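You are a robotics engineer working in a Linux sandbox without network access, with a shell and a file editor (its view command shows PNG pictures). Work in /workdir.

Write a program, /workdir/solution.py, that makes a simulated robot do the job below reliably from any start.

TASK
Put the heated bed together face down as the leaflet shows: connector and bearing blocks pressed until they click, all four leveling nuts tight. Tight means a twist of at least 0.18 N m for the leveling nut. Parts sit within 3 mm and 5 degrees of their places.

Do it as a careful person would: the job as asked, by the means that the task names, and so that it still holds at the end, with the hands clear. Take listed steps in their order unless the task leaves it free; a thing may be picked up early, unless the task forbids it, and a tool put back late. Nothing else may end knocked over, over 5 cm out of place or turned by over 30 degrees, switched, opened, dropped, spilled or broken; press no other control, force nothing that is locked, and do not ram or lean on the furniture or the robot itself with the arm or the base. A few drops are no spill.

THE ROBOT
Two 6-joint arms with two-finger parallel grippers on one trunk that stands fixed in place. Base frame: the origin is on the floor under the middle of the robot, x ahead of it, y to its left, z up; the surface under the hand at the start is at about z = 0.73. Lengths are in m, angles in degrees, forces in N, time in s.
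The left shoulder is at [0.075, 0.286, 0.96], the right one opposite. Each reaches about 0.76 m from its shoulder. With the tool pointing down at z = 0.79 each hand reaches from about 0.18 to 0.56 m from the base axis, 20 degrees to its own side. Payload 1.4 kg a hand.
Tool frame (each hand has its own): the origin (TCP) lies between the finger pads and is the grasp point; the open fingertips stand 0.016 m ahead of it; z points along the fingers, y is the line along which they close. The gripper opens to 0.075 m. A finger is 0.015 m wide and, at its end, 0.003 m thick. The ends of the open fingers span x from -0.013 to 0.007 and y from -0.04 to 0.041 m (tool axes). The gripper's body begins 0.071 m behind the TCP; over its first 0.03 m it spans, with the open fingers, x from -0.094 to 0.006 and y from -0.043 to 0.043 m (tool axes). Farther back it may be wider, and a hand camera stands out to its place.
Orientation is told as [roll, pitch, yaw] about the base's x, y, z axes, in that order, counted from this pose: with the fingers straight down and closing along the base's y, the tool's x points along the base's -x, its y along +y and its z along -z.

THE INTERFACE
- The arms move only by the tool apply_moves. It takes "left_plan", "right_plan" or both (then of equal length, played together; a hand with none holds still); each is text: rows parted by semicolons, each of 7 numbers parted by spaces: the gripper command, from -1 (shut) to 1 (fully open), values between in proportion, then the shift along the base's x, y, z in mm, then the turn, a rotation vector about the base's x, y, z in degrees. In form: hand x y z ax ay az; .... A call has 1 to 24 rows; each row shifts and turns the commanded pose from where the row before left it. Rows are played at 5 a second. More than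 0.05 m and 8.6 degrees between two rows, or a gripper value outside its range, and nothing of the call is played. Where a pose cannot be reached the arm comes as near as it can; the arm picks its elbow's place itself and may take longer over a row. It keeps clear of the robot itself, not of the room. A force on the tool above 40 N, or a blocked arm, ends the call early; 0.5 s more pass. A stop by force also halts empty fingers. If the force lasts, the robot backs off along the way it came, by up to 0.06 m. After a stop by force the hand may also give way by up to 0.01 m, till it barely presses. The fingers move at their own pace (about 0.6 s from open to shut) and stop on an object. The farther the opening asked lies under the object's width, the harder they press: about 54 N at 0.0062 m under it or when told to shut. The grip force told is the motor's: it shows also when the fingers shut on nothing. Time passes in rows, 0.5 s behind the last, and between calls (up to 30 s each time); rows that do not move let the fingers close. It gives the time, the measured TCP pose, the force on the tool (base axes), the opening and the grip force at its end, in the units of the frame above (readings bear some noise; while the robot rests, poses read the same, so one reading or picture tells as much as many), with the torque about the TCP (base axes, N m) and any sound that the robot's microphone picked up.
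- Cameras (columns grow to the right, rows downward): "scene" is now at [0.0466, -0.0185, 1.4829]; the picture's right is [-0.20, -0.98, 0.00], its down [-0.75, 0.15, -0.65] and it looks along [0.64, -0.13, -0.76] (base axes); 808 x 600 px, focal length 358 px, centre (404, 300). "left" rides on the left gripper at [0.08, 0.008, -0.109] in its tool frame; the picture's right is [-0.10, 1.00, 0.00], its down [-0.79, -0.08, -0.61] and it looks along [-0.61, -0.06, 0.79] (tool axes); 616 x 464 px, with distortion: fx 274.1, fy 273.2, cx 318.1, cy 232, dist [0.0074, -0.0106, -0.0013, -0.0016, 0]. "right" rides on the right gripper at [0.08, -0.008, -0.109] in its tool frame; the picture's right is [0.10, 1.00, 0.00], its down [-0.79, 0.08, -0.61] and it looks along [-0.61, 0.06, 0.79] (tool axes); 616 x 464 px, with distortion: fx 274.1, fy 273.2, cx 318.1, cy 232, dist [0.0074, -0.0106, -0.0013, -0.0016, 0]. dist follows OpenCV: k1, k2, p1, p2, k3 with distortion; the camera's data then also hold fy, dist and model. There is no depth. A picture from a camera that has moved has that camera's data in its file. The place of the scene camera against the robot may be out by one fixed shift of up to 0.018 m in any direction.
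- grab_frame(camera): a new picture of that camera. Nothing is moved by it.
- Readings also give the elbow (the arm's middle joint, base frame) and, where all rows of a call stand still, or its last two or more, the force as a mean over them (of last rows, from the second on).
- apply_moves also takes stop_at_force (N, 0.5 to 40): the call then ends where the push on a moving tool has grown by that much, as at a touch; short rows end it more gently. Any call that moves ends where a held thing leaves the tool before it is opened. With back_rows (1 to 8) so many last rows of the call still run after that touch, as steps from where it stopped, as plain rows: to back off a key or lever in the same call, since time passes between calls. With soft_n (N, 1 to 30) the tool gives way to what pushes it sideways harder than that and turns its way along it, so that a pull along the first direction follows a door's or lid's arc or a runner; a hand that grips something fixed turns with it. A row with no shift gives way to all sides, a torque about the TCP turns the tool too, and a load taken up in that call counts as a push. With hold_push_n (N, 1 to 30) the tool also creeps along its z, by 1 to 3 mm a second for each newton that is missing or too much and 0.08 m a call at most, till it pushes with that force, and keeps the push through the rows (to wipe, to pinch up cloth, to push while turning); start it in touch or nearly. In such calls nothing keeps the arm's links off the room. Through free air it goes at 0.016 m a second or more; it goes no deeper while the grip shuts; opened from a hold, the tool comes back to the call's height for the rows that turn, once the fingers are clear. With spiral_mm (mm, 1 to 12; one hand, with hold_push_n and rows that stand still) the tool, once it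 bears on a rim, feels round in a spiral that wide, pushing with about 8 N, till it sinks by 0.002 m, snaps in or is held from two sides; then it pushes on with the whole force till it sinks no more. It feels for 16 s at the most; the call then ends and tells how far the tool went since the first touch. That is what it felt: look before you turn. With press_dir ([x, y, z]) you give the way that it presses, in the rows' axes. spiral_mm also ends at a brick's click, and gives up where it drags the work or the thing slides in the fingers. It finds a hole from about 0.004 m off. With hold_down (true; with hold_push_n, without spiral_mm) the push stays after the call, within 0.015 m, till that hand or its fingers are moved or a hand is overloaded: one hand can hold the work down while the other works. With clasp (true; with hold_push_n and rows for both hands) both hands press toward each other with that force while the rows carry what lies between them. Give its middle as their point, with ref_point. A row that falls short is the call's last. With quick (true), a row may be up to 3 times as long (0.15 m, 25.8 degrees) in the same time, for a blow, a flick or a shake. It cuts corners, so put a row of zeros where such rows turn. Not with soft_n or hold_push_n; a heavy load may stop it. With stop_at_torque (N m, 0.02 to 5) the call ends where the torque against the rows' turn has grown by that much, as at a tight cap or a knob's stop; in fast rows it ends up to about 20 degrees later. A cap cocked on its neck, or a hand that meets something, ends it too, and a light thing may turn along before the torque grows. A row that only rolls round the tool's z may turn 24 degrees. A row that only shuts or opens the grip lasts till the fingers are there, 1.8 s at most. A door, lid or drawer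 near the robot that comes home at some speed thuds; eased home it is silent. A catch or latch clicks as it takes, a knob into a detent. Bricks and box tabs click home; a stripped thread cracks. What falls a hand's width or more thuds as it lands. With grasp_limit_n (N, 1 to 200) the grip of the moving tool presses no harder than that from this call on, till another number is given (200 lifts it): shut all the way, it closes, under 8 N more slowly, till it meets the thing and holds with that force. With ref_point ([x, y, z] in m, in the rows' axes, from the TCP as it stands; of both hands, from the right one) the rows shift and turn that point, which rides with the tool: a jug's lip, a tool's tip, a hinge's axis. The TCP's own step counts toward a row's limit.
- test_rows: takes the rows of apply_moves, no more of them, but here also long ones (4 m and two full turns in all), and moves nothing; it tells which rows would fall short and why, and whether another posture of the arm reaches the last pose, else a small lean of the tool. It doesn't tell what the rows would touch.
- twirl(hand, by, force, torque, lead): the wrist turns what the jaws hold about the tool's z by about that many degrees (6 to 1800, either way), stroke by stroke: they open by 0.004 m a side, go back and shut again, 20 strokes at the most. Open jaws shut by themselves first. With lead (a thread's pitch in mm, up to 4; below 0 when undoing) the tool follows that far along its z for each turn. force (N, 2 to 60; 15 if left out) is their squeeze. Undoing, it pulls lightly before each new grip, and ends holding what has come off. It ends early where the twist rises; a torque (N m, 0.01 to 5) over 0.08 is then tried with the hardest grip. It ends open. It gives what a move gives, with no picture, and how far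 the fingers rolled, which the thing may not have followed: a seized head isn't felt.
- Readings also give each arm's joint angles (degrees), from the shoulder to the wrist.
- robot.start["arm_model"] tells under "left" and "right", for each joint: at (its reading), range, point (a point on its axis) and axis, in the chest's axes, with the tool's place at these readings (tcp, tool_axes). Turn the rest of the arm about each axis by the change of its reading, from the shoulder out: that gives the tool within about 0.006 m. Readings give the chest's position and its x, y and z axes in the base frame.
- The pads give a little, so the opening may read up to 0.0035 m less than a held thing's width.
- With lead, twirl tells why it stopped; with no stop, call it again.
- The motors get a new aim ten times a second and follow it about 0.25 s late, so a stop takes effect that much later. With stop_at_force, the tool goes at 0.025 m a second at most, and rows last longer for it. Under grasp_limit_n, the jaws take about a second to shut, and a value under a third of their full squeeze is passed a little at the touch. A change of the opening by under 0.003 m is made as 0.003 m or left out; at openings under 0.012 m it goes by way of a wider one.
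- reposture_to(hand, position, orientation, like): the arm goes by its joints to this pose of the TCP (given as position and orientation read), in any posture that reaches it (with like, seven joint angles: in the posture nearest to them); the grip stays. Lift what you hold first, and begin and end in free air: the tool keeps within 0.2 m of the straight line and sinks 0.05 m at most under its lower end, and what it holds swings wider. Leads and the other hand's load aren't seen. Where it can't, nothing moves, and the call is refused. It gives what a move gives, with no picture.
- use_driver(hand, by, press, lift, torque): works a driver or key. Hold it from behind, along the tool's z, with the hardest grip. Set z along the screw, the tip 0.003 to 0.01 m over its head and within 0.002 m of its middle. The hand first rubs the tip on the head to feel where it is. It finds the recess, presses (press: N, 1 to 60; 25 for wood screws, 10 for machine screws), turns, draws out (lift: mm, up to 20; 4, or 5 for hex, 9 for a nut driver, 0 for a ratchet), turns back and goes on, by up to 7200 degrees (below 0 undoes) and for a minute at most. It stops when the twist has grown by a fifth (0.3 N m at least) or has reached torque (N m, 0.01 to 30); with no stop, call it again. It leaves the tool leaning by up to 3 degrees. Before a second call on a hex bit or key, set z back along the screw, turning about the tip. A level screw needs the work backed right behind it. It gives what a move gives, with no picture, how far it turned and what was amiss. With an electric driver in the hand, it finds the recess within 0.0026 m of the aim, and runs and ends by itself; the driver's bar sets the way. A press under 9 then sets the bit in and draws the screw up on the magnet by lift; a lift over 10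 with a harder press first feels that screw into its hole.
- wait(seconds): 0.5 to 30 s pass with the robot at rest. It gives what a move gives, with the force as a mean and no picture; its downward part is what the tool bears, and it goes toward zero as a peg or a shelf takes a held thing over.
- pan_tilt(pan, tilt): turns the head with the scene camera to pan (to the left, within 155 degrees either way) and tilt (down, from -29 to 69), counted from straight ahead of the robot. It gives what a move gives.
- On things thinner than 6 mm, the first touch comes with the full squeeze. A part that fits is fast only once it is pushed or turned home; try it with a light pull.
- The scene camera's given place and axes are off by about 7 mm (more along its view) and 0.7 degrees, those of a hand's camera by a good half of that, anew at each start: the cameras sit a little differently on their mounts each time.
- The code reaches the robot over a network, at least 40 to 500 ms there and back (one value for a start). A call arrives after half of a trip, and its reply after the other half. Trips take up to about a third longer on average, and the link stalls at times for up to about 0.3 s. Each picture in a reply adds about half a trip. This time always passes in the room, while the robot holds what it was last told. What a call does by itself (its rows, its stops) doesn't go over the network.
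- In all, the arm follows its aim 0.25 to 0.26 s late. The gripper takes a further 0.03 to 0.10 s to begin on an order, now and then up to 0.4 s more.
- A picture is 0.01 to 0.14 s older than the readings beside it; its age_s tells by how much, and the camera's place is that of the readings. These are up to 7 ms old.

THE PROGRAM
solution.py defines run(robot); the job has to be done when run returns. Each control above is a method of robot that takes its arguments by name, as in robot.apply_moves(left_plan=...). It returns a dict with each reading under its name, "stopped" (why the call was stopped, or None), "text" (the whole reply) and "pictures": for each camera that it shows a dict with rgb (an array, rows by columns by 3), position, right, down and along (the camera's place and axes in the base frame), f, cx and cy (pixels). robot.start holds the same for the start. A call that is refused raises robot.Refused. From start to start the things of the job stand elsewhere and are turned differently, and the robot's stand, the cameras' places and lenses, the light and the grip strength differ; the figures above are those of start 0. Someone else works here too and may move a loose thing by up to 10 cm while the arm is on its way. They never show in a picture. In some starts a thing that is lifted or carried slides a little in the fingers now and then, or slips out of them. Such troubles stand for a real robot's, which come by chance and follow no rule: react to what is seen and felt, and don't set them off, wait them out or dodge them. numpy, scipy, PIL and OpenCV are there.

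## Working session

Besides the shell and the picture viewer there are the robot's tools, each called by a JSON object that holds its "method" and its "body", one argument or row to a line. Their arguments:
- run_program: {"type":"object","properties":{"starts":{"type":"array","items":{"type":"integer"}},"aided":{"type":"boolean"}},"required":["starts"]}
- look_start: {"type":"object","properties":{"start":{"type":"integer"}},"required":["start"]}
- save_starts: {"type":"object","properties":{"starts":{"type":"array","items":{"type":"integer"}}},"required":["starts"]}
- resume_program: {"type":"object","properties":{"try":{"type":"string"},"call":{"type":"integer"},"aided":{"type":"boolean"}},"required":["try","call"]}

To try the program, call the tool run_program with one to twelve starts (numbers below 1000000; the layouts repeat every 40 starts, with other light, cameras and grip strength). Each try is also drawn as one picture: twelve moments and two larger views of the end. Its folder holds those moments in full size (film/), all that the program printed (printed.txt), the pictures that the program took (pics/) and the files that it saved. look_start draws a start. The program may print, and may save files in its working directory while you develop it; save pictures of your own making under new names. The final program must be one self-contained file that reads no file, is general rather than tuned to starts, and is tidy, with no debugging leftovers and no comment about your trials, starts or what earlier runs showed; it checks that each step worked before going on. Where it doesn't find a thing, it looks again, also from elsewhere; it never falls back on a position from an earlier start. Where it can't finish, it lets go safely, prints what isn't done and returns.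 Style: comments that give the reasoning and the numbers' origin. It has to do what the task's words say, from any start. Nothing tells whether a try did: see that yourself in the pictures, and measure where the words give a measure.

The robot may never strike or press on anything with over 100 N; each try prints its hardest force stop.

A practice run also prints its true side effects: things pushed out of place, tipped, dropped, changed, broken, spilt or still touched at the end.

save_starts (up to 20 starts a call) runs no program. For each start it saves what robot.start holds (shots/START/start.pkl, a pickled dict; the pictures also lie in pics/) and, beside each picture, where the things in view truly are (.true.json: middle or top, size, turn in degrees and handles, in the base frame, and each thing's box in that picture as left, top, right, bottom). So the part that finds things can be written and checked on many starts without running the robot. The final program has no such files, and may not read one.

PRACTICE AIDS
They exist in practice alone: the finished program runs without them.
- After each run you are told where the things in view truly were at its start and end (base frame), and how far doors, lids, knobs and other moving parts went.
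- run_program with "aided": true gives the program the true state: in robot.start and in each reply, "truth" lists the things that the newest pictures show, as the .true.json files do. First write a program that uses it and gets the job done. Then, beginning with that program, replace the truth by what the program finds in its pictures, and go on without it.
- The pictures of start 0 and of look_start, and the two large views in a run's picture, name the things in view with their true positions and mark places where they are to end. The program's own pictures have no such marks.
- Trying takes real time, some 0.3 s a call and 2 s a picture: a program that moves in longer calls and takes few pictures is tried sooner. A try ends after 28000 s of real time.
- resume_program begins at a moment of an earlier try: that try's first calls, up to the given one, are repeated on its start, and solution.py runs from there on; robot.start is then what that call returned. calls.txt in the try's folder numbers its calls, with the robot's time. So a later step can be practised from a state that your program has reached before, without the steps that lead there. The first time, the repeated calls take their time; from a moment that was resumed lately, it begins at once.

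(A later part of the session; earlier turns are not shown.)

```bash
cd /workdir && cat tmp/tw.py | head -30; python3 tmp/tw.py 040 | cut -c1-220
```

```text
import sys,re,glob
for d in sorted(glob.glob(f'runs/{sys.argv[1]}_start*')):
    out=[];cur=[]
    for l in open(d+'/log.txt'):
        if l.startswith('  twist'):
            x=re.sub(r'[\[\],]','',l).split(); cur.append((float(x[1]),float(x[8]),float(x[9])))
        elif cur and not l.startswith('TEXT'):
            out.append(cur); cur=[]
    if cur: out.append(cur)
    for c in out: print(d[5:],len(c),'fr',c[0][2],' '.join(f'{a:.0f}:{t:.2f}' for a,t,_ in c[-8:]))
040_start100 11 fr 0.06 19:0.28 22:0.28 25:0.33 27:0.32 29:0.32 31:0.35 33:0.37 35:0.41
040_start100 12 fr 0.05 17:0.29 19:0.35 21:0.31 23:0.34 25:0.23 29:0.32 31:0.38 33:0.40
040_start100 10 fr 0.06 19:0.24 23:0.29 25:0.34 27:0.33 29:0.30 31:0.35 33:0.40 35:0.40
040_start100 9 fr 0.05 10:0.25 13:0.34 15:0.29 17:0.23 21:0.32 23:0.35 25:0.38 27:0.41
040_start104 8 fr 0.06 8:0.26 11:0.30 13:0.30 15:0.35 17:0.36 19:0.36 21:0.39 23:0.40
040_start104 6 fr 0.06 8:0.30 10:0.30 12:0.30 14:0.32 16:0.38 18:0.38
040_start104 10 fr 0.06 18:0.23 22:0.30 24:0.32 26:0.34 28:0.31 30:0.39 32:0.35 34:0.40
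040_start104 8 fr 0.07 8:0.31 10:0.28 13:0.33 15:0.32 17:0.33 19:0.38 21:0.35 23:0.41
040_start105 24 fr 0.05 136:0.09 144:0.13 151:0.12 159:0.12 167:0.16 173:0.10 181:0.09 189:0.14
040_start105 2 fr 0.05 8:0.42 10:0.36
040_start105 2 fr 0.06 8:0.39 10:0.39
040_start105 4 fr 0.05 8:0.33 10:0.34 12:0.39 14:0.37
040_start105 5 fr 0.06 8:0.33 10:0.34 12:0.35 14:0.38 16:0.40
040_start82 8 fr 0.06 8:0.27 11:0.29 13:0.29 16:0.31 18:0.33 20:0.31 22:0.39 24:0.37
040_start82 6 fr 0.05 8:0.30 10:0.25 13:0.32 15:0.34 17:0.37 19:0.38
040_start82 7 fr 0.06 8:0.24 12:0.29 14:0.33 16:0.30 18:0.36 20:0.37 22:0.39
040_start82 4 fr 0.06 8:0.30 10:0.33 12:0.39 14:0.40
040_start86 9 fr 0.06 11:0.28 14:0.26 17:0.33 19:0.29 21:0.36 23:0.31 25:0.34 27:0.41
040_start86 9 fr 0.05 11:0.30 13:0.27 16:0.32 18:0.28 20:0.35 22:0.36 24:0.35 26:0.41
040_start86 5 fr 0.05 8:0.29 10:0.22 14:0.35 16:0.37 18:0.36
040_start86 4 fr 0.06 8:0.35 10:0.35 12:0.38 14:0.40
040_start87 11 fr 0.05 17:0.29 19:0.31 21:0.31 23:0.32 25:0.25 28:0.37 30:0.34 32:0.36
040_start87 8 fr 0.05 8:0.21 13:0.26 16:0.31 18:0.28 20:0.27 23:0.13 30:0.39 32:0.41
040_start87 16 fr 0.05 34:0.35 36:0.30 38:0.30 40:0.35 42:0.25 46:0.30 48:0.39 50:0.39
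040_start87 2 fr 0.04 8:0.38 10:0.46
040_start92 8 fr 0.04 8:0.30 10:0.29 12:0.27 14:0.28 17:0.27 19:0.36 21:0.34 23:0.36
040_start92 7 fr 0.07 8:0.25 12:0.31 14:0.34 16:0.36 18:0.32 20:0.41 22:0.42
040_start92 8 fr 0.05 8:0.23 12:0.21 17:0.26 20:0.31 22:0.33 24:0.35 26:0.37 28:0.37
040_start92 2 fr 0.06 8:0.38 10:0.40
040_start93 21 fr 0.06 112:0.04 120:0.10 128:0.06 136:0.06 144:0.04 152:0.05 160:0.08 168:0.05
040_start93 21 fr 0.06 112:0.06 120:0.07 128:0.08 136:0.06 144:0.06 152:0.11 160:0.04 168:0.06
040_start93 21 fr 0.06 112:0.05 120:0.08 128:0.03 136:0.08 144:0.09 152:0.03 160:0.06 168:0.05
040_start93 12 fr 0.06 20:0.30 22:0.24 26:0.34 28:0.31 30:0.32 32:0.37 34:0.35 36:0.37
040_start93 9 fr 0.06 13:0.25 17:0.28 19:0.30 21:0.27 24:0.32 26:0.34 28:0.37 30:0.37
040_start93 23 fr 0.04 128:0.06 136:0.05 144:0.11 152:0.09 160:0.08 168:0.03 176:0.06 184:0.03
040_start93 9 fr 0.04 10:0.26 13:0.28 15:0.32 17:0.30 19:0.26 21:0.21 26:0.37 28:0.34
040_start93 8 fr 0.06 8:0.30 10:0.30 12:0.32 14:0.34 16:0.29 18:0.25 22:0.38 24:0.41
040_start97 14 fr 0.05 25:0.35 27:0.32 29:0.36 31:0.32 33:0.26 36:0.22 40:0.24 44:0.43
040_start97 10 fr 0.06 17:0.15 24:0.28 26:0.30 28:0.32 30:0.34 32:0.33 34:0.36 36:0.42
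040_start97 40 fr 0.05 112:0.30 114:0.30 116:0.30 118:0.30 120:0.34 122:0.27 125:0.41 127:0.48
040_start97 5 fr 0.04 8:0.22 12:0.31 14:0.33 16:0.36 18:0.34
```

```bash
cd /workdir; ls; wc -l src/*; cat build.py; cat src/10_geometry.py src/15_parts.py
```

```text
build.py
dev
lg.sh
pics
res.sh
runs
shots
solution.py
src
src_v1
src_v2
src_v3
src_v4
src_v5
src_v6
src_v7
src_v8
src_v9
start0
tmp
   190 src/10_geometry.py
   126 src/15_parts.py
   115 src/17_camera.py
   312 src/20_arm.py
   250 src/30_plate.py
   297 src/40_finding.py
   115 src/50_moves.py
   184 src/60_cell.py
    78 src/65_survey.py
   202 src/70_grasps.py
   235 src/75_handling.py
   279 src/80_fitting.py
   161 src/85_nuts.py
   132 src/88_near.py
   222 src/90_job.py
  2898 total
"""build.py final -> solution.py without lines marked #D;  build.py a b -> with them and dev/a.py, dev/b.py appended."""
import sys,glob,re
s=''.join(open(f).read() for f in sorted(glob.glob('/workdir/src/*.py')))
clean=''.join(l for l in s.splitlines(True) if not l.rstrip().endswith('#D'))
open('/workdir/dev/lib.py','w').write(clean)
if sys.argv[1:]==['final']: s=clean
else:
    for d in sys.argv[1:]: s+='\n\n'+open(f'/workdir/dev/{d}.py').read()
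compile(s,'solution.py','exec'); compile(clean,'clean','exec'); open('/workdir/solution.py','w').write(s); print('built',len(s.splitlines()),'lines; long:',[i+1 for i,l in enumerate(clean.splitlines()) if len(l)>120])
import collections
import contextlib
import functools
import itertools
import math
import re

import cv2
import numpy as np
from scipy.spatial import ConvexHull

MM = 1e-3
rad, deg = np.radians, np.degrees
UP = np.array([0.0, 0.0, 1.0])


class Trouble(Exception):
    """A step did not work out; the text says which and why."""


# ---------------------------------------------------------------------------
# Poses. A pose is a 4 x 4 matrix; a small motion is (shift, rotation vector).
# ---------------------------------------------------------------------------

def rot_x(a):
    c, s = math.cos(a), math.sin(a)
    return np.array([[1, 0, 0], [0, c, -s], [0, s, c]])


def rot_y(a):
    c, s = math.cos(a), math.sin(a)
    return np.array([[c, 0, s], [0, 1, 0], [-s, 0, c]])


def rot_z(a):
    c, s = math.cos(a), math.sin(a)
    return np.array([[c, -s, 0], [s, c, 0], [0, 0, 1]])


def rot(vector):
    return cv2.Rodrigues(np.array(vector, float))[0]


def rotvec(R):
    v = 0.5 * np.array([R[2, 1] - R[1, 2], R[0, 2] - R[2, 0], R[1, 0] - R[0, 1]])
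    s, c = norm(v), 0.5 * (R[0, 0] + R[1, 1] + R[2, 2] - 1)
    if s < 1e-4:
        return v if c > 0 else cv2.Rodrigues(np.array(R))[0].ravel()
    return v * (math.atan2(s, c) / s)


def norm(v):
    return math.sqrt(np.dot(v, v))


def unit(v):
    return v / (np.linalg.norm(v, axis=-1, keepdims=True) + 1e-12)


def pose(R=None, p=(0, 0, 0)):
    T = np.eye(4)
    if R is not None:
        T[:3, :3] = R
    T[:3, 3] = p
    return T


def inverse(T):
    return pose(T[:3, :3].T, -T[:3, :3].T @ T[:3, 3])


def apply(T, points):
    return np.asarray(points) @ T[:3, :3].T + T[:3, 3]


def apply_all(poses, points):
    return points @ poses[:, :3, :3].transpose(0, 2, 1) + poses[:, None, :3, 3]


def shifted(T, shift):
    T = np.array(T)
    T[..., :3, 3] += shift
    return T


def turned(T, R, centre):
    """T after the rotation R about that point."""
    return pose(R, centre - R @ centre) @ T


def moved(T, step):
    """T after a small motion about its own origin, given in the outer axes."""
    return pose(rot(step[3:]) @ T[:3, :3], T[:3, 3] + step[:3])


def difference(T, start):
    """The motion that takes start to T (the inverse of moved)."""
    return np.concatenate([T[:3, 3] - start[:3, 3], rotvec(T[:3, :3] @ start[:3, :3].T)])


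def heading(T):
    return math.atan2(T[1, 0], T[0, 0])


def angle_between(a, b):
    return math.acos(min(1.0, max(-1.0, np.dot(a, b) / (norm(a) * norm(b)))))


def turn_onto(a, b):
    """The shortest rotation that takes direction a to direction b."""
    return rot(unit(np.cross(a, b)) * angle_between(a, b))


# ---------------------------------------------------------------------------
# Shapes: unions of convex solids, with the edges that a picture shows of them.
# ---------------------------------------------------------------------------

class Shape:
    """All sizes in mm. boxes: (x0, x1, y0, y1, z0, z1); rods: upright cylinders (x, y, r, z0, z1);
    rings and lines: drawn on a face, as (centre, r, axis) and (start, end). step: between edge points."""

    def __init__(self, boxes=(), rods=(), rings=(), lines=(), step=1.5):
        self.rods, self.step = np.array(rods, float).reshape(-1, 5) * MM, step * MM
        circle = np.array([(math.cos(a), math.sin(a)) for a in np.arange(16) * np.pi / 8])
        solids = [list(itertools.product(b[:2], b[2:4], b[4:])) for b in boxes]
        solids += [[(x + r * c, y + r * s, z) for c, s in circle for z in ends] for x, y, r, *ends in rods]
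        self.solids = [np.array(s, float) * MM for s in solids]
        self.corners = np.vstack(self.solids)
        self.centre = 0.5 * (self.corners.min(0) + self.corners.max(0))
        self.radius = np.linalg.norm(self.corners - self.centre, axis=1).max()
        planes = [np.unique(ConvexHull(s).equations.round(7), axis=0) for s in self.solids]
        most = max(map(len, planes))
        self.planes = np.array([p[np.arange(most) % len(p)] for p in planes])
        samples = [self.box_edges(np.reshape(b, (3, 2)) * MM) for b in boxes]
        circles = [((x, y, z), r, 2) for x, y, r, *ends in rods for z in ends] + list(rings)
        samples += [self.circle(np.array(c) * MM, r * MM, axis) for c, r, axis in circles]
        for a, b in np.array(lines) * MM:
            samples += [np.r_[a + unit(b - a) * t, unit(b - a)] for t in self.spread(0, norm(b - a))]
        self.points, self.tangents = np.hsplit(np.vstack(samples), 2)

    def spread(self, a, b):
        n = max(1, int((b - a) / self.step + 0.3))
        return a + (b - a) * (np.arange(n) + 0.5) / n

    def box_edges(self, box):
        """Points and tangents on a box's edges, where the whole shape really has a crease."""
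        out = []
        for along in range(3):
            u, v = (along + 1) % 3, (along + 2) % 3
            for a, b in itertools.product(box[u], box[v]):
                t = self.spread(*box[along])
                rows = np.zeros((len(t), 6))
                rows[:, along], rows[:, u], rows[:, v], rows[:, 3 + along] = t, a, b, 1
                filled = sum(self.distance(rows[:, :3] + 0.2 * MM * (i * np.eye(3)[u] + j * np.eye(3)[v])) < 0
                             for i in (-1, 1) for j in (-1, 1))
                out.append(rows[filled % 2 == 1])
        return np.vstack(out)

    def circle(self, centre, r, axis):
        n = max(14, int(2 * np.pi * r / self.step))
        a = np.arange(n)[:, None] * 2 * np.pi / n
        u, v = np.eye(3)[(axis + 1) % 3], np.eye(3)[(axis + 2) % 3]
        return np.hstack([centre + r * (np.cos(a) * u + np.sin(a) * v), np.cos(a) * v - np.sin(a) * u])

    def edges(self, eye):
        """The fixed edges and the outlines of the rods as seen from eye."""
        points, tangents = [self.points], [self.tangents]
        for x, y, r, z0, z1 in self.rods:
            towards = math.atan2(eye[1] - y, eye[0] - x)
            half = math.acos(min(1.0, r / max(1e-6, math.hypot(eye[0] - x, eye[1] - y))))
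            z = self.spread(z0, z1)
            for a in (towards - half, towards + half):
                points.append(np.c_[np.full(len(z), x + r * math.cos(a)), np.full(len(z), y + r * math.sin(a)), z])
                tangents.append(np.tile(UP, (len(z), 1)))
        return np.vstack(points), np.vstack(tangents)

    def heights(self, points):
        return self.planes[..., :3] @ np.transpose(points) + self.planes[..., 3:]

    def distance(self, points):
        """How far points lie outside the shape (a little less off its corners); below 0 inside."""
        return self.heights(points).max(1).min(0)

    def hides(self, points, eye, grow):
        """Whether the shape, grown by that much, stands between the points and the eye."""
        a, b = self.heights(points) - grow, self.heights([eye]) - grow
        cut = a / np.where(np.abs(a - b) < 1e-12, 1e-12, a - b)
        enters = np.where(a > 0, np.where(b > 0, 2.0, cut), 0.0).max(1)
        leaves = np.where((a <= 0) & (b > 0), cut, 1.0).min(1)
        return (enters < leaves).any(0)


# ---------------------------------------------------------------------------
# The things of the job, in mm, measured by fitting edges in close-up pictures.
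# A part's origin is under its middle (the relief's: under its stud hole), as it
# stands in the assembly. The plate's origin is the middle of its upper face,
# with the socket towards +y. The board's +y points away from the robot.
# ---------------------------------------------------------------------------

# Heights are counted from the plate, which the cameras measure best; the table is "at about 0.73".
TABLE_Z, BOARD_Z, PLATE_Z = 0.730, 0.742, 0.7488
STUDS = [(-55, 55), (55, 55), (55, -55), (-55, -55)]
SOCKET = (5, 60)
BOARD = Shape([(-350, 350, -150, 150, -12, 0)], step=20)
BOARD_HALF = BOARD.corners[:, :2].max(0)
PLATE = Shape([(-75, 75, -75, 75, -6.8, 0), (-5.4, 15.4, 53.1, 66.9, 0, 7)],
              [(x, y, 2.7, 0, 31) for x, y in STUDS] + [(-32, 55, 2.5, 0, 7)], step=4)
# The leaflet leans back by 27 degrees from a foot 50 mm behind the board; here as four steps.
LEAFLET = Shape([(-260, 260, 185 + z / 2, 400, -12, z + 65) for z in (0, 65, 130, 195)], step=100)
# The two rails on which the carriage waits, in its axes.
RAILS = Shape([(x - 5, x + 5, -32, 32, -9, -0.5) for x in (-29, 29)], step=20)


class Kind:
    """A kind of part. rests: the ways it can lie, as turns from upright. period: the turn about its upright
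    after which it looks the same, 0 if it is round. spot: its radius as a spot of colour on the table.
    holds: where it can be pinched: the turn of the closing line from its y, its width there, and points in
    the middle between the pads, each with a cost for being a poorer one."""

    def __init__(self, name, count, shape, rests, period, spot, holds):
        self.name, self.count, self.shape, self.period, self.spot = name, count, shape, rad(period), spot * MM
        self.rests, self.holds = [rot(rad(r)) for r in rests], holds


def spacer_shape(height):
    return Shape(rods=[(0, 0, 7.8, 0, height)], rings=[((0, 0, z), 2.8, 2) for z in (0, height)])


UPRIGHT, OVER, ON_X, ON_Y = (0, 0, 0), (180, 0, 0), (0, 90, 0), (90, 0, 0)
RELIEF = Kind("strain relief", 1,
              Shape([(-9, 32, -8, 8, 0, 4.8), (13.6, 30.5, 8, 38, 0, 4), (13.6, 16, 8, 38, 0, 13),
                     (28.1, 30.5, 8, 38, 0, 13)],
                    rings=[((x, 0, z), 2.8, 2) for x in (0, 23) for z in (0, 4.8)], step=2),
              [UPRIGHT, (0, 100, 0), (153, 0, 0), OVER, ON_Y, (-90, 0, 0)], 360, 18,
              [(90, 16.9, {(22, 17, 8): 0, (22, 23, 8): 0.3, (22, 30, 7): 1}),
               (0, 16, {(-2, 0, 5): 0.5, (2, 0, 5): 0.5})])
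CONNECTOR = Kind("connector", 1,
                 Shape([(-9, 9, -6, 6, 7, 20), (-8, 8, -4.5, 4.5, 0, 7)],
                       rings=[((x, 0, 20), 1.8, 2) for x in (-4.2, 4.2)], step=1.3),
                 [UPRIGHT, OVER, ON_X, ON_Y], 180, 11,
                 [(0, 12, {(0, 0, 15): 0}), (90, 18, {(0, 0, 15): 0, (0, -2.5, 14): 0.4, (0, 2.5, 14): 0.4})])
SHORT_SPACER = Kind("short spacer", 1, spacer_shape(13), [UPRIGHT, ON_Y], 0, 9, [(0, 16, {(0, 0, 7.5): 0})])
TALL_SPACER = Kind("tall spacer", 3, spacer_shape(18), [UPRIGHT, ON_Y], 0, 10,
                   [(0, 16, {(0, 0, 9): 0, (0, 0, 12): 0.1})])
CARRIAGE = Kind("carriage", 1,
                Shape([(44, 66, -66, 66, 0, 4), (-66, -44, -66, 66, 0, 4), (-44, 44, -22, 22, 0, 4)],
                      [(x, y, 2, 4, 10) for x in (-22, 22) for y in (-10, 10)],
                      [((x, y, 4), 2.9, 2) for x, y in STUDS], step=4),
                [UPRIGHT], 180, 0,
                [(0, 44, {(0, 0, 3): 0}), (90, 22, {(x, y, 3): 1.5 for x in (-55, 55) for y in (-42, 42)})])
# A block is 26 x 32 x 25, but its rounded edges show a little further in.
SEAM = [(12.6 * x, 15.85 * y, 6.8) for x, y in ((1, 1), (-1, 1), (-1, -1), (1, -1))]
BLOCK = Kind("bearing block", 2,
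             Shape([(-12.6, 12.6, -15.85, 15.85, 0, 24.55)],
                   rings=[((0, y, 16.2), r, 1) for y in (-16.7, 16.7) for r in (3.8, 7.6)],
                   lines=list(zip(SEAM, SEAM[1:] + SEAM[:1])), step=2),
             [UPRIGHT, OVER, ON_X, ON_Y], 180, 17, [(0, 32, {(0, 0, 14): 0}), (90, 26, {(0, 0, 14): 0})])
NUT = Kind("leveling nut", 4,
           Shape(rods=[(0, 0, 19, 3, 12.4), (0, 0, 7, 0, 3)], rings=[((0, 0, 12.6), r, 2) for r in (2.5, 4.9)], step=2),
           [UPRIGHT, OVER, ON_Y], 0, 19, [(0, 38, {(0, 0, 7.7): 0, (0, 0, 9.5): 0.4})])
KINDS = (RELIEF, CONNECTOR, SHORT_SPACER, TALL_SPACER, CARRIAGE, BLOCK, NUT)
# A block's four sides and a nut's two faces have much the same edges: these poses put one in another's place.
# What tells them apart are marks, the bearings' steel ends and the ring of brass: centre, radius and which way it faces.
LOOK_ALIKES = {BLOCK: [turned(np.eye(4), rot_y(k * np.pi / 2), 12.3 * MM * UP) for k in range(4)],
               NUT: [turned(np.eye(4), rot_x(k * np.pi), 7.7 * MM * UP) for k in range(2)]}
MARKS = {BLOCK: [((0, 16.7 * out, 16.2), 6, (0, out, 0)) for out in (1, -1)], NUT: [((0, 0, 12.6), 3.7, (0, 0, 1))]}
# How high over their seats these sit before they are pressed in or screwed down.
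START_HEIGHTS = {CONNECTOR: 1.5 * MM, BLOCK: 1.5 * MM, NUT: 5 * MM}


class Part:
    def __init__(self, kind, T):
        self.kind, self.pose = kind, T
        self.raised, self.tight = 0.0, False  # once mounted: how high it still sits, and whether it is done with

    @property
    def centre(self):
        return apply(self.pose, self.kind.shape.centre)


def lowest(kind, T):
    return apply(T, kind.shape.corners)[:, 2].min()


def highest(kind, T):
    return apply(T, kind.shape.corners)[:, 2].max()


def finger(opening, side):
    """The corners of one finger, in mm: 3 mm thick at its tip, 26 mm at its root on the camera's side."""
    return np.array([(x, side * (opening / MM / 2 + y), z) for x, z, thick in
                     ((6.5, 16, 3), (-7, 16, 3), (6.5, -58, 26), (-94, -58, 9)) for y in (0, thick)])


@functools.lru_cache(None)
def gripper_points(opening_mm):
    """Points on the skin of the hand, close together near the fingertips; and for each, how far it has to keep
    from things beside it and below it. That grows by 4 in 100 from the tips, for a lean of 2 degrees, and
    beyond the fingers also makes up for the gaps between the points."""
    points = []
    for side in (1, -1):
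        corners = finger(opening_mm * MM, side)
        for z in (16, 13, 10, 6, 2, -3, -9, -16, -24, -34, -46, -58):
            share = (16 - z) / 74
            near = corners[0:2] + share * (corners[4:6] - corners[0:2])
            far = corners[2:4] + share * (corners[6:8] - corners[2:4])
            points += [a + t * (b - a) for a, b in zip(near, far) for t in np.linspace(0, 1, 3 + int(6 * share))]
    on_fingers = len(points)
    points += itertools.product(np.linspace(-94, 6, 5), np.linspace(-45, 45, 4), (-62, -101))  # body
    points += itertools.product((-76, -12), (-32, 32), (-140, -200))                           # wrist
    camera = rot_y(rad(-38))  # a 30 mm cube behind the lens, which sits 8 mm to one side or the other
    points += [camera @ p + (80, 0, -109) for p in itertools.product((-16, 16), (-25, 0, 25), (1, -32))]
    points = np.array(points, float)
    lean = 0.04 * np.maximum(np.hypot(points[:, 0], points[:, 2] - 16) - 7, 0)
    beyond = np.arange(len(points)) >= on_fingers
    return points * MM, (lean + 8 * beyond) * MM, (1.2 + lean + 2 * beyond) * MM
```

```bash
cd /workdir; cat src/88_near.py src/90_job.py
```

```text
# ---------------------------------------------------------------------------
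# Bringing things near. A part has to be within about 0.69 m of an arm's base to be
# pinched, and the plate's studs within 0.53 m for the hand to turn about them.
# ---------------------------------------------------------------------------

def too_far(cell, part):
    far = norm((part.centre - ARM_BASE[cell.nearer_arm(part.centre).side])[:2]) > 0.64
    return far and part.kind is not CARRIAGE and not within_grasp(cell, part, cell.furniture())


def rake(cell, part):
    """Rolled onto its side, the hand can tilt further before its camera meets the table, and reaches 4 cm more.
    The shut fingers are laid over the part's far edge, where it tips least, and draw it 45 mm closer with 3 N."""
    arm, terrain, best = cell.nearer_arm(part.centre), Terrain(cell.things(part)), (np.inf,)
    for turn, tilt, roll in itertools.product(rad(range(-24, 25, 8)), rad(range(48, 67, 6)), rad([90, -90])):
        R = tool_axes(bearing(arm, part.centre) + turn, tilt) @ rot_z(roll)
        out, top = unit(R[:, 2] * (1, 1, 0)), highest(part.kind, part.pose)
        tips = np.r_[(part.centre + 11 * MM * out)[:2], top + MM]
        way = np.array([pose(R, tips - back * out - R @ TIPS) for back in np.arange(0, 46, 5) * MM])
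        path = terrain.distance(part.centre + way[:, :3, 3] - way[0, :3, 3]).min()
        cost = 0.1 * posture_costs(arm, way).max() + 5 * (path < part.kind.spot + 3 * MM)
        if terrain.room(shifted(way, -4 * MM * UP), 0).min() > 3 * MM:
            best = min(best, (cost, way, out), key=lambda b: b[0])
    if not np.isfinite(best[0]):
        return
    (_, way, out), planned = best, part.centre
    P('===== rake', part.kind.name, best[0], planned * 1e3, deg(arm.joints(way[0])))  #D
    cell.use(arm).set_opening(0, HARDEST)
    cell.doubtful.append(part)
    travel(arm, arm.reach(shifted(way[0], 20 * MM * UP)), exact=True)
    if not measure_again(cell, arm, part, 9 * MM):
        raise Trouble(f"the {part.kind.name} is no longer where it was")
    way = shifted(way, part.centre - planned)
    arm.aim(way[0], TIPS, (2 * MM, rad(4), rad(5)), (4 * MM, 9 * MM))
    arm.lower(6 * MM - arm.gap(way[0], TIPS)[2], TIPS)
    P('  raking', mmdeg(arm.gap(way[0], TIPS)), arm.reading('force')); shot(cell.look(arm), part.kind, part.pose, 'rake')  #D
    down = arm.spring(-3 * UP, TIPS)
    arm.glide([arm.reach(T) + down for T in way[1:]])
    P('  raked', mmdeg(arm.gap(way[-1], TIPS)), arm.reading('force')); shot(cell.look(arm), part.kind, shifted(part.pose, -0.045 * out), 'rake')  #D
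    rise(arm, 35 * MM)
    cell.loose.remove(part)
    if not examine(cell, part.kind, part.centre - 40 * MM * out, thorough=True):
        raise Trouble(f"the {part.kind.name} has not come along")


PLATE_CORNERS = np.array([(x, y, 0) for x in (-75, 75) for y in (-75, 75)]) * MM
WORK_POINTS = np.array([(x, y, 0) for x, y in (*STUDS, SOCKET)]) * MM


def awkwardness(T, board):
    """Grows as the studs get too far from the arms or too close to their stand; as they stand out over the board's
    edge, where pressing tips the plate; and as the plate leaves the middle, where either arm can bring parts."""
    points = apply(T, WORK_POINTS)
    far = np.min([np.linalg.norm((points - base)[:, :2], axis=1) for base in ARM_BASE.values()], axis=0)
    out = (np.abs(apply(inverse(board), points)[:, :2]) - BOARD_HALF).max(1)
    costs = np.logaddexp(0, (far - 0.515) / 0.008) + np.exp((0.33 - points[:, 0]) / 0.015)
    return (costs + np.logaddexp(0, out / 0.003 + 1)).sum() + 6 * abs(T[1, 3])


def swept(cell, goal):
    """The plate's poses on the way to the goal."""
    gap = difference(goal, cell.plate)
    return [moved(cell.plate, gap * t) for t in np.linspace(0, 1, int(norm(gap[:3]) / 0.03) + 3)[1:]]


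def in_the_way(cell, goal):
    """The loose parts that the plate comes within 15 mm of; it swings a little as it is drawn."""
    places = [inverse(T) for T in swept(cell, goal)]
    outlines = [(part, apply(part.pose, part.kind.shape.corners)) for part in cell.loose]
    return [part for part, corners in outlines
            if any(np.abs(apply(T, corners)[:, :2]).max(1).min() < 90 * MM for T in places)]


def better_place(cell, stuck):
    """The best pose for the plate on the board, or None if it is not worth moving. stuck: parts that stay."""
    options, now = [], awkwardness(cell.plate, cell.board)
    for turn, x, y in itertools.product(rad(np.arange(-45, 46, 7.5)), np.arange(-28, 29, 2), np.arange(-8, 9)):
        T = pose(rot_z(turn) @ cell.plate[:3, :3], np.r_[apply(cell.board, (0.01 * x, 0.01 * y, 0))[:2], PLATE_Z])
        if (np.abs(apply(inverse(cell.board) @ T, PLATE_CORNERS)[:, :2]) < BOARD_HALF + 8 * MM).all():
            effort = 1 + 4 * norm(T[:3, 3] - cell.plate[:3, 3]) + abs(turn)
            options.append((awkwardness(T, cell.board) + effort, T))
    best = (now, None)
    for cost, T in sorted(options, key=lambda option: option[0]):
        if cost < best[0]:
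            parts = in_the_way(cell, T)
            if not any(part.kind is CARRIAGE or part in stuck for part in parts):
                best = min(best, (cost + 0.7 * len(parts), T), key=lambda b: b[0])
    P('better place', now, best[0], cell.plate[:3, 3] * 1e3, None if best[1] is None else mmdeg(difference(best[1], cell.plate)))  #D
    return best[1]


def drag_plate(cell, goal):
    """Takes the plate by a stud and draws it towards the goal, as far as one grip reaches. A stud in front is
    best, as the plate trails behind it; and its weight is borne best with the fingers closing towards its middle."""
    start, terrain, best = cell.plate, Terrain(cell.things()), (np.inf,)
    gap = difference(goal, start)
    axes = [tool_axes(azimuth, tilt) for azimuth in rad(range(0, 360, 15)) for tilt in rad(range(0, 40, 8))]
    for stud in np.array([(x, y, 19) for x, y in STUDS]) * MM:
        grips = np.array([pose(R, stud - 6 * MM * R[:, 2]) for R in axes])
        outward = unit(stud * (1, 1, 0))
        costs = 1.5 * np.abs(grips[:, :3, 0] @ outward) - 1.5 * unit(gap[:3]) @ start[:3, :3] @ outward
        costs = np.where(terrain.room(start @ grips, 35 * MM) > 4 * MM, costs, np.inf)
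        for arm, share in itertools.product(cell.arms.values(), (1, 0.7, 0.4)):
            postures = [posture_costs(arm, moved(start, gap * share * t) @ grips) for t in (0, 0.5, 1)]
            total = costs + 0.5 * np.max(postures, axis=0) + 8 * (1 - share)
            best = min(best, (total.min(), arm, grips[total.argmin()], share), key=lambda b: b[0])
    if not np.isfinite(best[0]):
        raise Trouble("no hand reaches a stud of the bed plate")
    _, arm, grip, share = best
    P('drag', best[0], arm.side, share, grip[:3, 3] * 1e3, deg(angle_between(grip[:3, 2], -UP)))  #D
    cell.use(arm).set_opening(35 * MM, LIGHT)
    hover_over(arm, terrain, start @ grip, 35 * MM, 30 * MM)
    if cell.look(arm, at_plate=True).on_plate is None:
        raise Trouble("the bed plate is no longer where it was")
    start = cell.plate
    descend(arm, start @ grip, terrain.room([start @ grip], 35 * MM)[0])
    arm.set_opening(0)
    arm.set_opening(0, HARDEST)
    if arm.opening > 2 * MM:
        gap = gap * share + np.r_[9 * MM * unit(gap[:3]), 0, 0, 0]  # by so much the arm yields to the plate's drag
        n = int(max(norm(gap[:3]) / (5 * MM), abs(gap[5]) / rad(2))) + 2
        way = [shifted(moved(start, gap * t), 3 * MM * (t < 1) * UP) @ grip for t in eased(n)]
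        arm.glide([arm.reach(T) for T in way])
        T = arm.tool() @ inverse(grip)
        cell.gauge.plate = pose(rot_z(heading(T)), (*T[:2, 3], PLATE_Z))
    P('  dragged', arm.opening * 1e3, arm.reading('force'), mmdeg(difference(cell.plate, goal)))  #D
    arm.set_opening(35 * MM)
    rise(arm, 35 * MM)
    cell.gauge.loosen(8 * MM, rad(6))
    cell.check_plate()


# ---------------------------------------------------------------------------
# The job, in the leaflet's order.
# ---------------------------------------------------------------------------

class Step:
    """One part and its seat on the plate (mm). lowest: how far below or above that the hand has to have room."""

    def __init__(self, kind, place, fit, lowest=0):
        self.kind, self.seat, self.fit, self.lowest = kind, pose(p=np.array(place) * MM), fit, lowest * MM

    def part(self, cell):
        there = (part for part in cell.mounted if norm((part.pose - self.seat)[:3, 3]) < MM)
        return next((part for part in there if part.kind is self.kind), None)

    def done(self, cell):
        return self.part(cell) is not None and self.part(cell).tight


STEPS = [Step(RELIEF, (*STUDS[0], 0), fit_relief),
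         Step(CONNECTOR, (*SOCKET, 0), fit_connector, -2),
         Step(SHORT_SPACER, (*STUDS[0], 5), fit_spacer),
         *(Step(TALL_SPACER, (*stud, 0), fit_spacer) for stud in STUDS[1:]),
         Step(CARRIAGE, (0, 0, 18), fit_carriage),
         *(Step(BLOCK, (x, 0, 22), fit_block, -2) for x in (-22, 22)),
         *(Step(NUT, (*stud, 22), fit_nut, 3) for stud in STUDS)]
SNAPPING, UNDER_CARRIAGE = (CONNECTOR, BLOCK), (RELIEF, SHORT_SPACER, TALL_SPACER)


def choose_carry(cell, step):
    """Of the loose parts of this kind the nearest that can go straight to the seat, else the cheapest.
    If other parts keep the hands from all of them, one of those is put aside."""
    seat, options = cell.plate @ step.seat, []
    goals = twins(step.kind, shifted(seat, step.lowest * UP))
    parts = sorted((p for p in cell.loose if p.kind is step.kind), key=lambda p: norm(p.centre - seat[:3, 3]))
    for part in parts:
        with contextlib.suppress(Trouble):
            options.append((part, next_carry(cell, part, goals)))
            if options[-1][1].final and not options[-1][1].bold:
                return options[-1]
    if options:
        return min(options, key=lambda option: option[1].cost)
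    for part in parts:
        others = sorted((p for p in cell.loose if p is not part), key=lambda p: norm(p.centre - part.centre))
        things = cell.furniture() + cell.assembly()
        for other in others[::-1] if within_grasp(cell, part, things, True) else ():
            if within_grasp(cell, part, things + [(other.kind.shape, other.pose)], True):
                things.append((other.kind.shape, other.pose))
                continue
            with contextlib.suppress(Trouble):
                return other, next_carry(cell, other, reserved=[(PLATE, pose(p=p.centre)) for p in (part, other)])
    raise Trouble(f"no grip brings the {step.kind.name} to its place" if parts else f"no {step.kind.name} is found")


def hemmed_in(cell, plate):
    """The loose parts that no hand could take any more when their turn comes, with the plate at this pose."""
    def built_before(kind):
        last = max(i for i, step in enumerate(STEPS) if step.kind is kind)
        return [(PLATE, plate)] + [(step.kind.shape, plate @ step.seat) for step in STEPS[:last]]

    return [part for part in cell.loose if not within_grasp(cell, part, cell.furniture() + built_before(part.kind))
            and within_grasp(cell, part, cell.furniture(), True)]


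def make_room(cell):
    """Brings the bare plate near, having put aside the parts that it would run into or shut off."""
    stuck = []
    for _ in range(14):
        goal = better_place(cell, stuck)
        way = [cell.plate] if goal is None else swept(cell, goal)
        parts = ([] if goal is None else in_the_way(cell, goal)) + hemmed_in(cell, way[-1])
        parts = [part for part in dict.fromkeys(parts) if part not in stuck and part.kind is not CARRIAGE]
        reserved = [(PLATE, T) for T in way] + [(step.kind.shape, way[-1] @ step.seat) for step in STEPS]
        if parts:
            try:
                carry = next_carry(cell, parts[0], reserved=reserved)
            except Trouble:
                stuck.append(parts[0])
                continue
            P('===== aside', parts[0].kind.name, carry.cost, carry.arm.side, parts[0].centre * 1e3, carry.goal[:3, 3] * 1e3)  #D
            set_down(take(cell, parts[0], carry), carry.goal)
        elif goal is None:
            return
        else:
            drag_plate(cell, goal)


def check_underneath(cell, views):
    """The relief and the spacers sit loose, so that they may have been taken off again meanwhile."""
    gone = [part for part in cell.mounted if part.kind in UNDER_CARRIAGE and has_gone(cell, part, views)]
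    cell.mounted = [part for part in cell.mounted if part not in gone]
    if gone:
        raise Trouble(f"the {gone[0].kind.name} has left its place")


def uncover(cell):
    """Takes the carriage back to its rails if it is on, as a part below it has to be put on anew."""
    for part in [part for part in cell.mounted if part.kind is CARRIAGE]:
        cell.mounted.remove(part)
        cell.loose.append(Part(CARRIAGE, cell.plate @ part.pose))
    for part in [part for part in cell.loose if part.kind is CARRIAGE and norm(part.centre - cell.plate[:3, 3]) < 0.05]:
        carry = next_carry(cell, part, twins(CARRIAGE, cell.fixtures[0][1]))
        set_down(take(cell, part, carry), carry.goal)


def mount(cell, step):
    if step.kind in UNDER_CARRIAGE:
        uncover(cell)
    if step.kind is CARRIAGE:
        check_underneath(cell, [])
    for _ in range(6):
        part, carry = choose_carry(cell, step)
        P('=====', carry.arm.reply['time'], part.kind.name, 'final' * carry.final, 'cost', carry.cost, carry.arm.side, 'from', part.centre * 1e3, deg(angle_between(part.pose[:3, 2], UP)), 'to', carry.goal[:3, 3] * 1e3, deg(angle_between(carry.goal[:3, 2], UP)), 'tilts', *[deg(angle_between((T @ carry.tool)[:3, 2], -UP)) for T in (carry.start, carry.goal)], carry.tool[:3, 3] * 1e3, carry.width * 1e3, deg(carry.arm.joints(carry.goal @ carry.tool)).round())  #D
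        planned_on = cell.plate
        hold = take(cell, part, carry)
        if carry.final:
            cell.begun.add(STEPS.index(step))
            seat = shifted(inverse(planned_on) @ carry.goal, -step.lowest * UP)
            return put_on(hold, seat, step.fit)
        set_down(hold, carry.goal)
    raise Trouble(f"the {step.kind.name} cannot be got into a grip that suits its place")


def do(cell, step):
    part = step.part(cell) or mount(cell, step)
    if part.kind is NUT:
        screw_down(cell, part)
    elif part.kind in SNAPPING:
        if not part.tight:
            press_home(cell, part)
    else:
        views = [cell.look(cell.working, at_plate=True)]
        if part.kind is CARRIAGE:
            check_underneath(cell, views)
        if not in_place(cell, part, views):
            raise Trouble(f"the {part.kind.name} did not stay in its place")
        part.tight = True


def free_hand(cell):
    """Gets the working hand clear. What it holds goes back to where it was taken from."""
    arm, hold = cell.working, cell.hold
    if arm is None:
        return
    if hold and grips_it(arm, hold.carry.width):
        rise(arm, 40 * MM)
        set_down(hold, hold.carry.start)
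    cell.hold = None
    if arm.grip < -0.9:
        arm.set_opening(arm.opening + 12 * MM)
    rise(arm, 40 * MM)


def take_stock(cell):
    """After a mishap nothing is taken for granted: plate, mounted parts and loose parts are all looked at."""
    free_hand(cell)
    cell.check_plate()
    for step in (STEPS[i] for i in sorted(cell.begun)):
        part = step.part(cell)
        if part is None:  # one that is missing may have slipped out of the fingers right into its place
            part = seated(step.kind, step.seat)
            if missing(cell, step.kind) and in_place(cell, part):
                cell.mounted.append(part)
            continue
        fast = part.kind in START_HEIGHTS and part.raised < START_HEIGHTS[part.kind] / 2
        hidden = part.kind in UNDER_CARRIAGE and not any(other.kind is CARRIAGE for other in cell.loose)
        if not fast and not hidden and not in_place(cell, part):
            cell.mounted.remove(part)
    survey(cell)


def assemble(cell):
    """Does whichever step comes first of those not done. A step may fail eight times before the job is given up."""
    failures, fresh = collections.Counter(), False
    while True:
        if "pop" in cell.sounds and cell.hold is None:  # something has come loose, and the sound does not tell what
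            cell.sounds.clear()
            for part in cell.mounted:
                if part.kind in SNAPPING:
                    part.raised, part.tight, fresh = START_HEIGHTS[part.kind], False, False
        step = next((step for step in STEPS if not step.done(cell)), None)
        try:
            if not cell.calibrated:
                cell.calibrate()
                survey(cell)
            elif not fresh:
                take_stock(cell)
            fresh = True
            for part in [part for part in cell.loose if too_far(cell, part)]:
                rake(cell, part)
            if not cell.mounted:
                make_room(cell)
            step = next((step for step in STEPS if not step.done(cell)), None)
            if step is None:
                return
            checkpoint(cell, f'{STEPS.index(step):02d}')  #D
            do(cell, step)
        except (Trouble, cell.robot.Refused) as trouble:
            P('TROUBLE', trouble, cell.working and cell.working.reply['time'], where(trouble))  #D
            failures[step] += 1
            if failures[step] > 8:
                raise Trouble(str(trouble)) from trouble
            if cell.working:
                cell.mishaps.append((cell.working, cell.working.tool()))
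            fresh = False


def run(robot):
    cell = Cell(robot)
    try:
        assemble(cell)
    except Trouble as trouble:
        print(f"Stopped, because {trouble}.")
        with contextlib.suppress(Trouble, robot.Refused):
            free_hand(cell)
    for arm in cell.arms.values():
        with contextlib.suppress(Trouble, robot.Refused):
            park(arm)
    left = collections.Counter(step.kind.name for step in STEPS if not step.done(cell))
    undone = ", ".join(f"{n} x {name}" for name, n in left.items())
    print(f"Not done: {undone}." if left else "The heated bed is together.")
```

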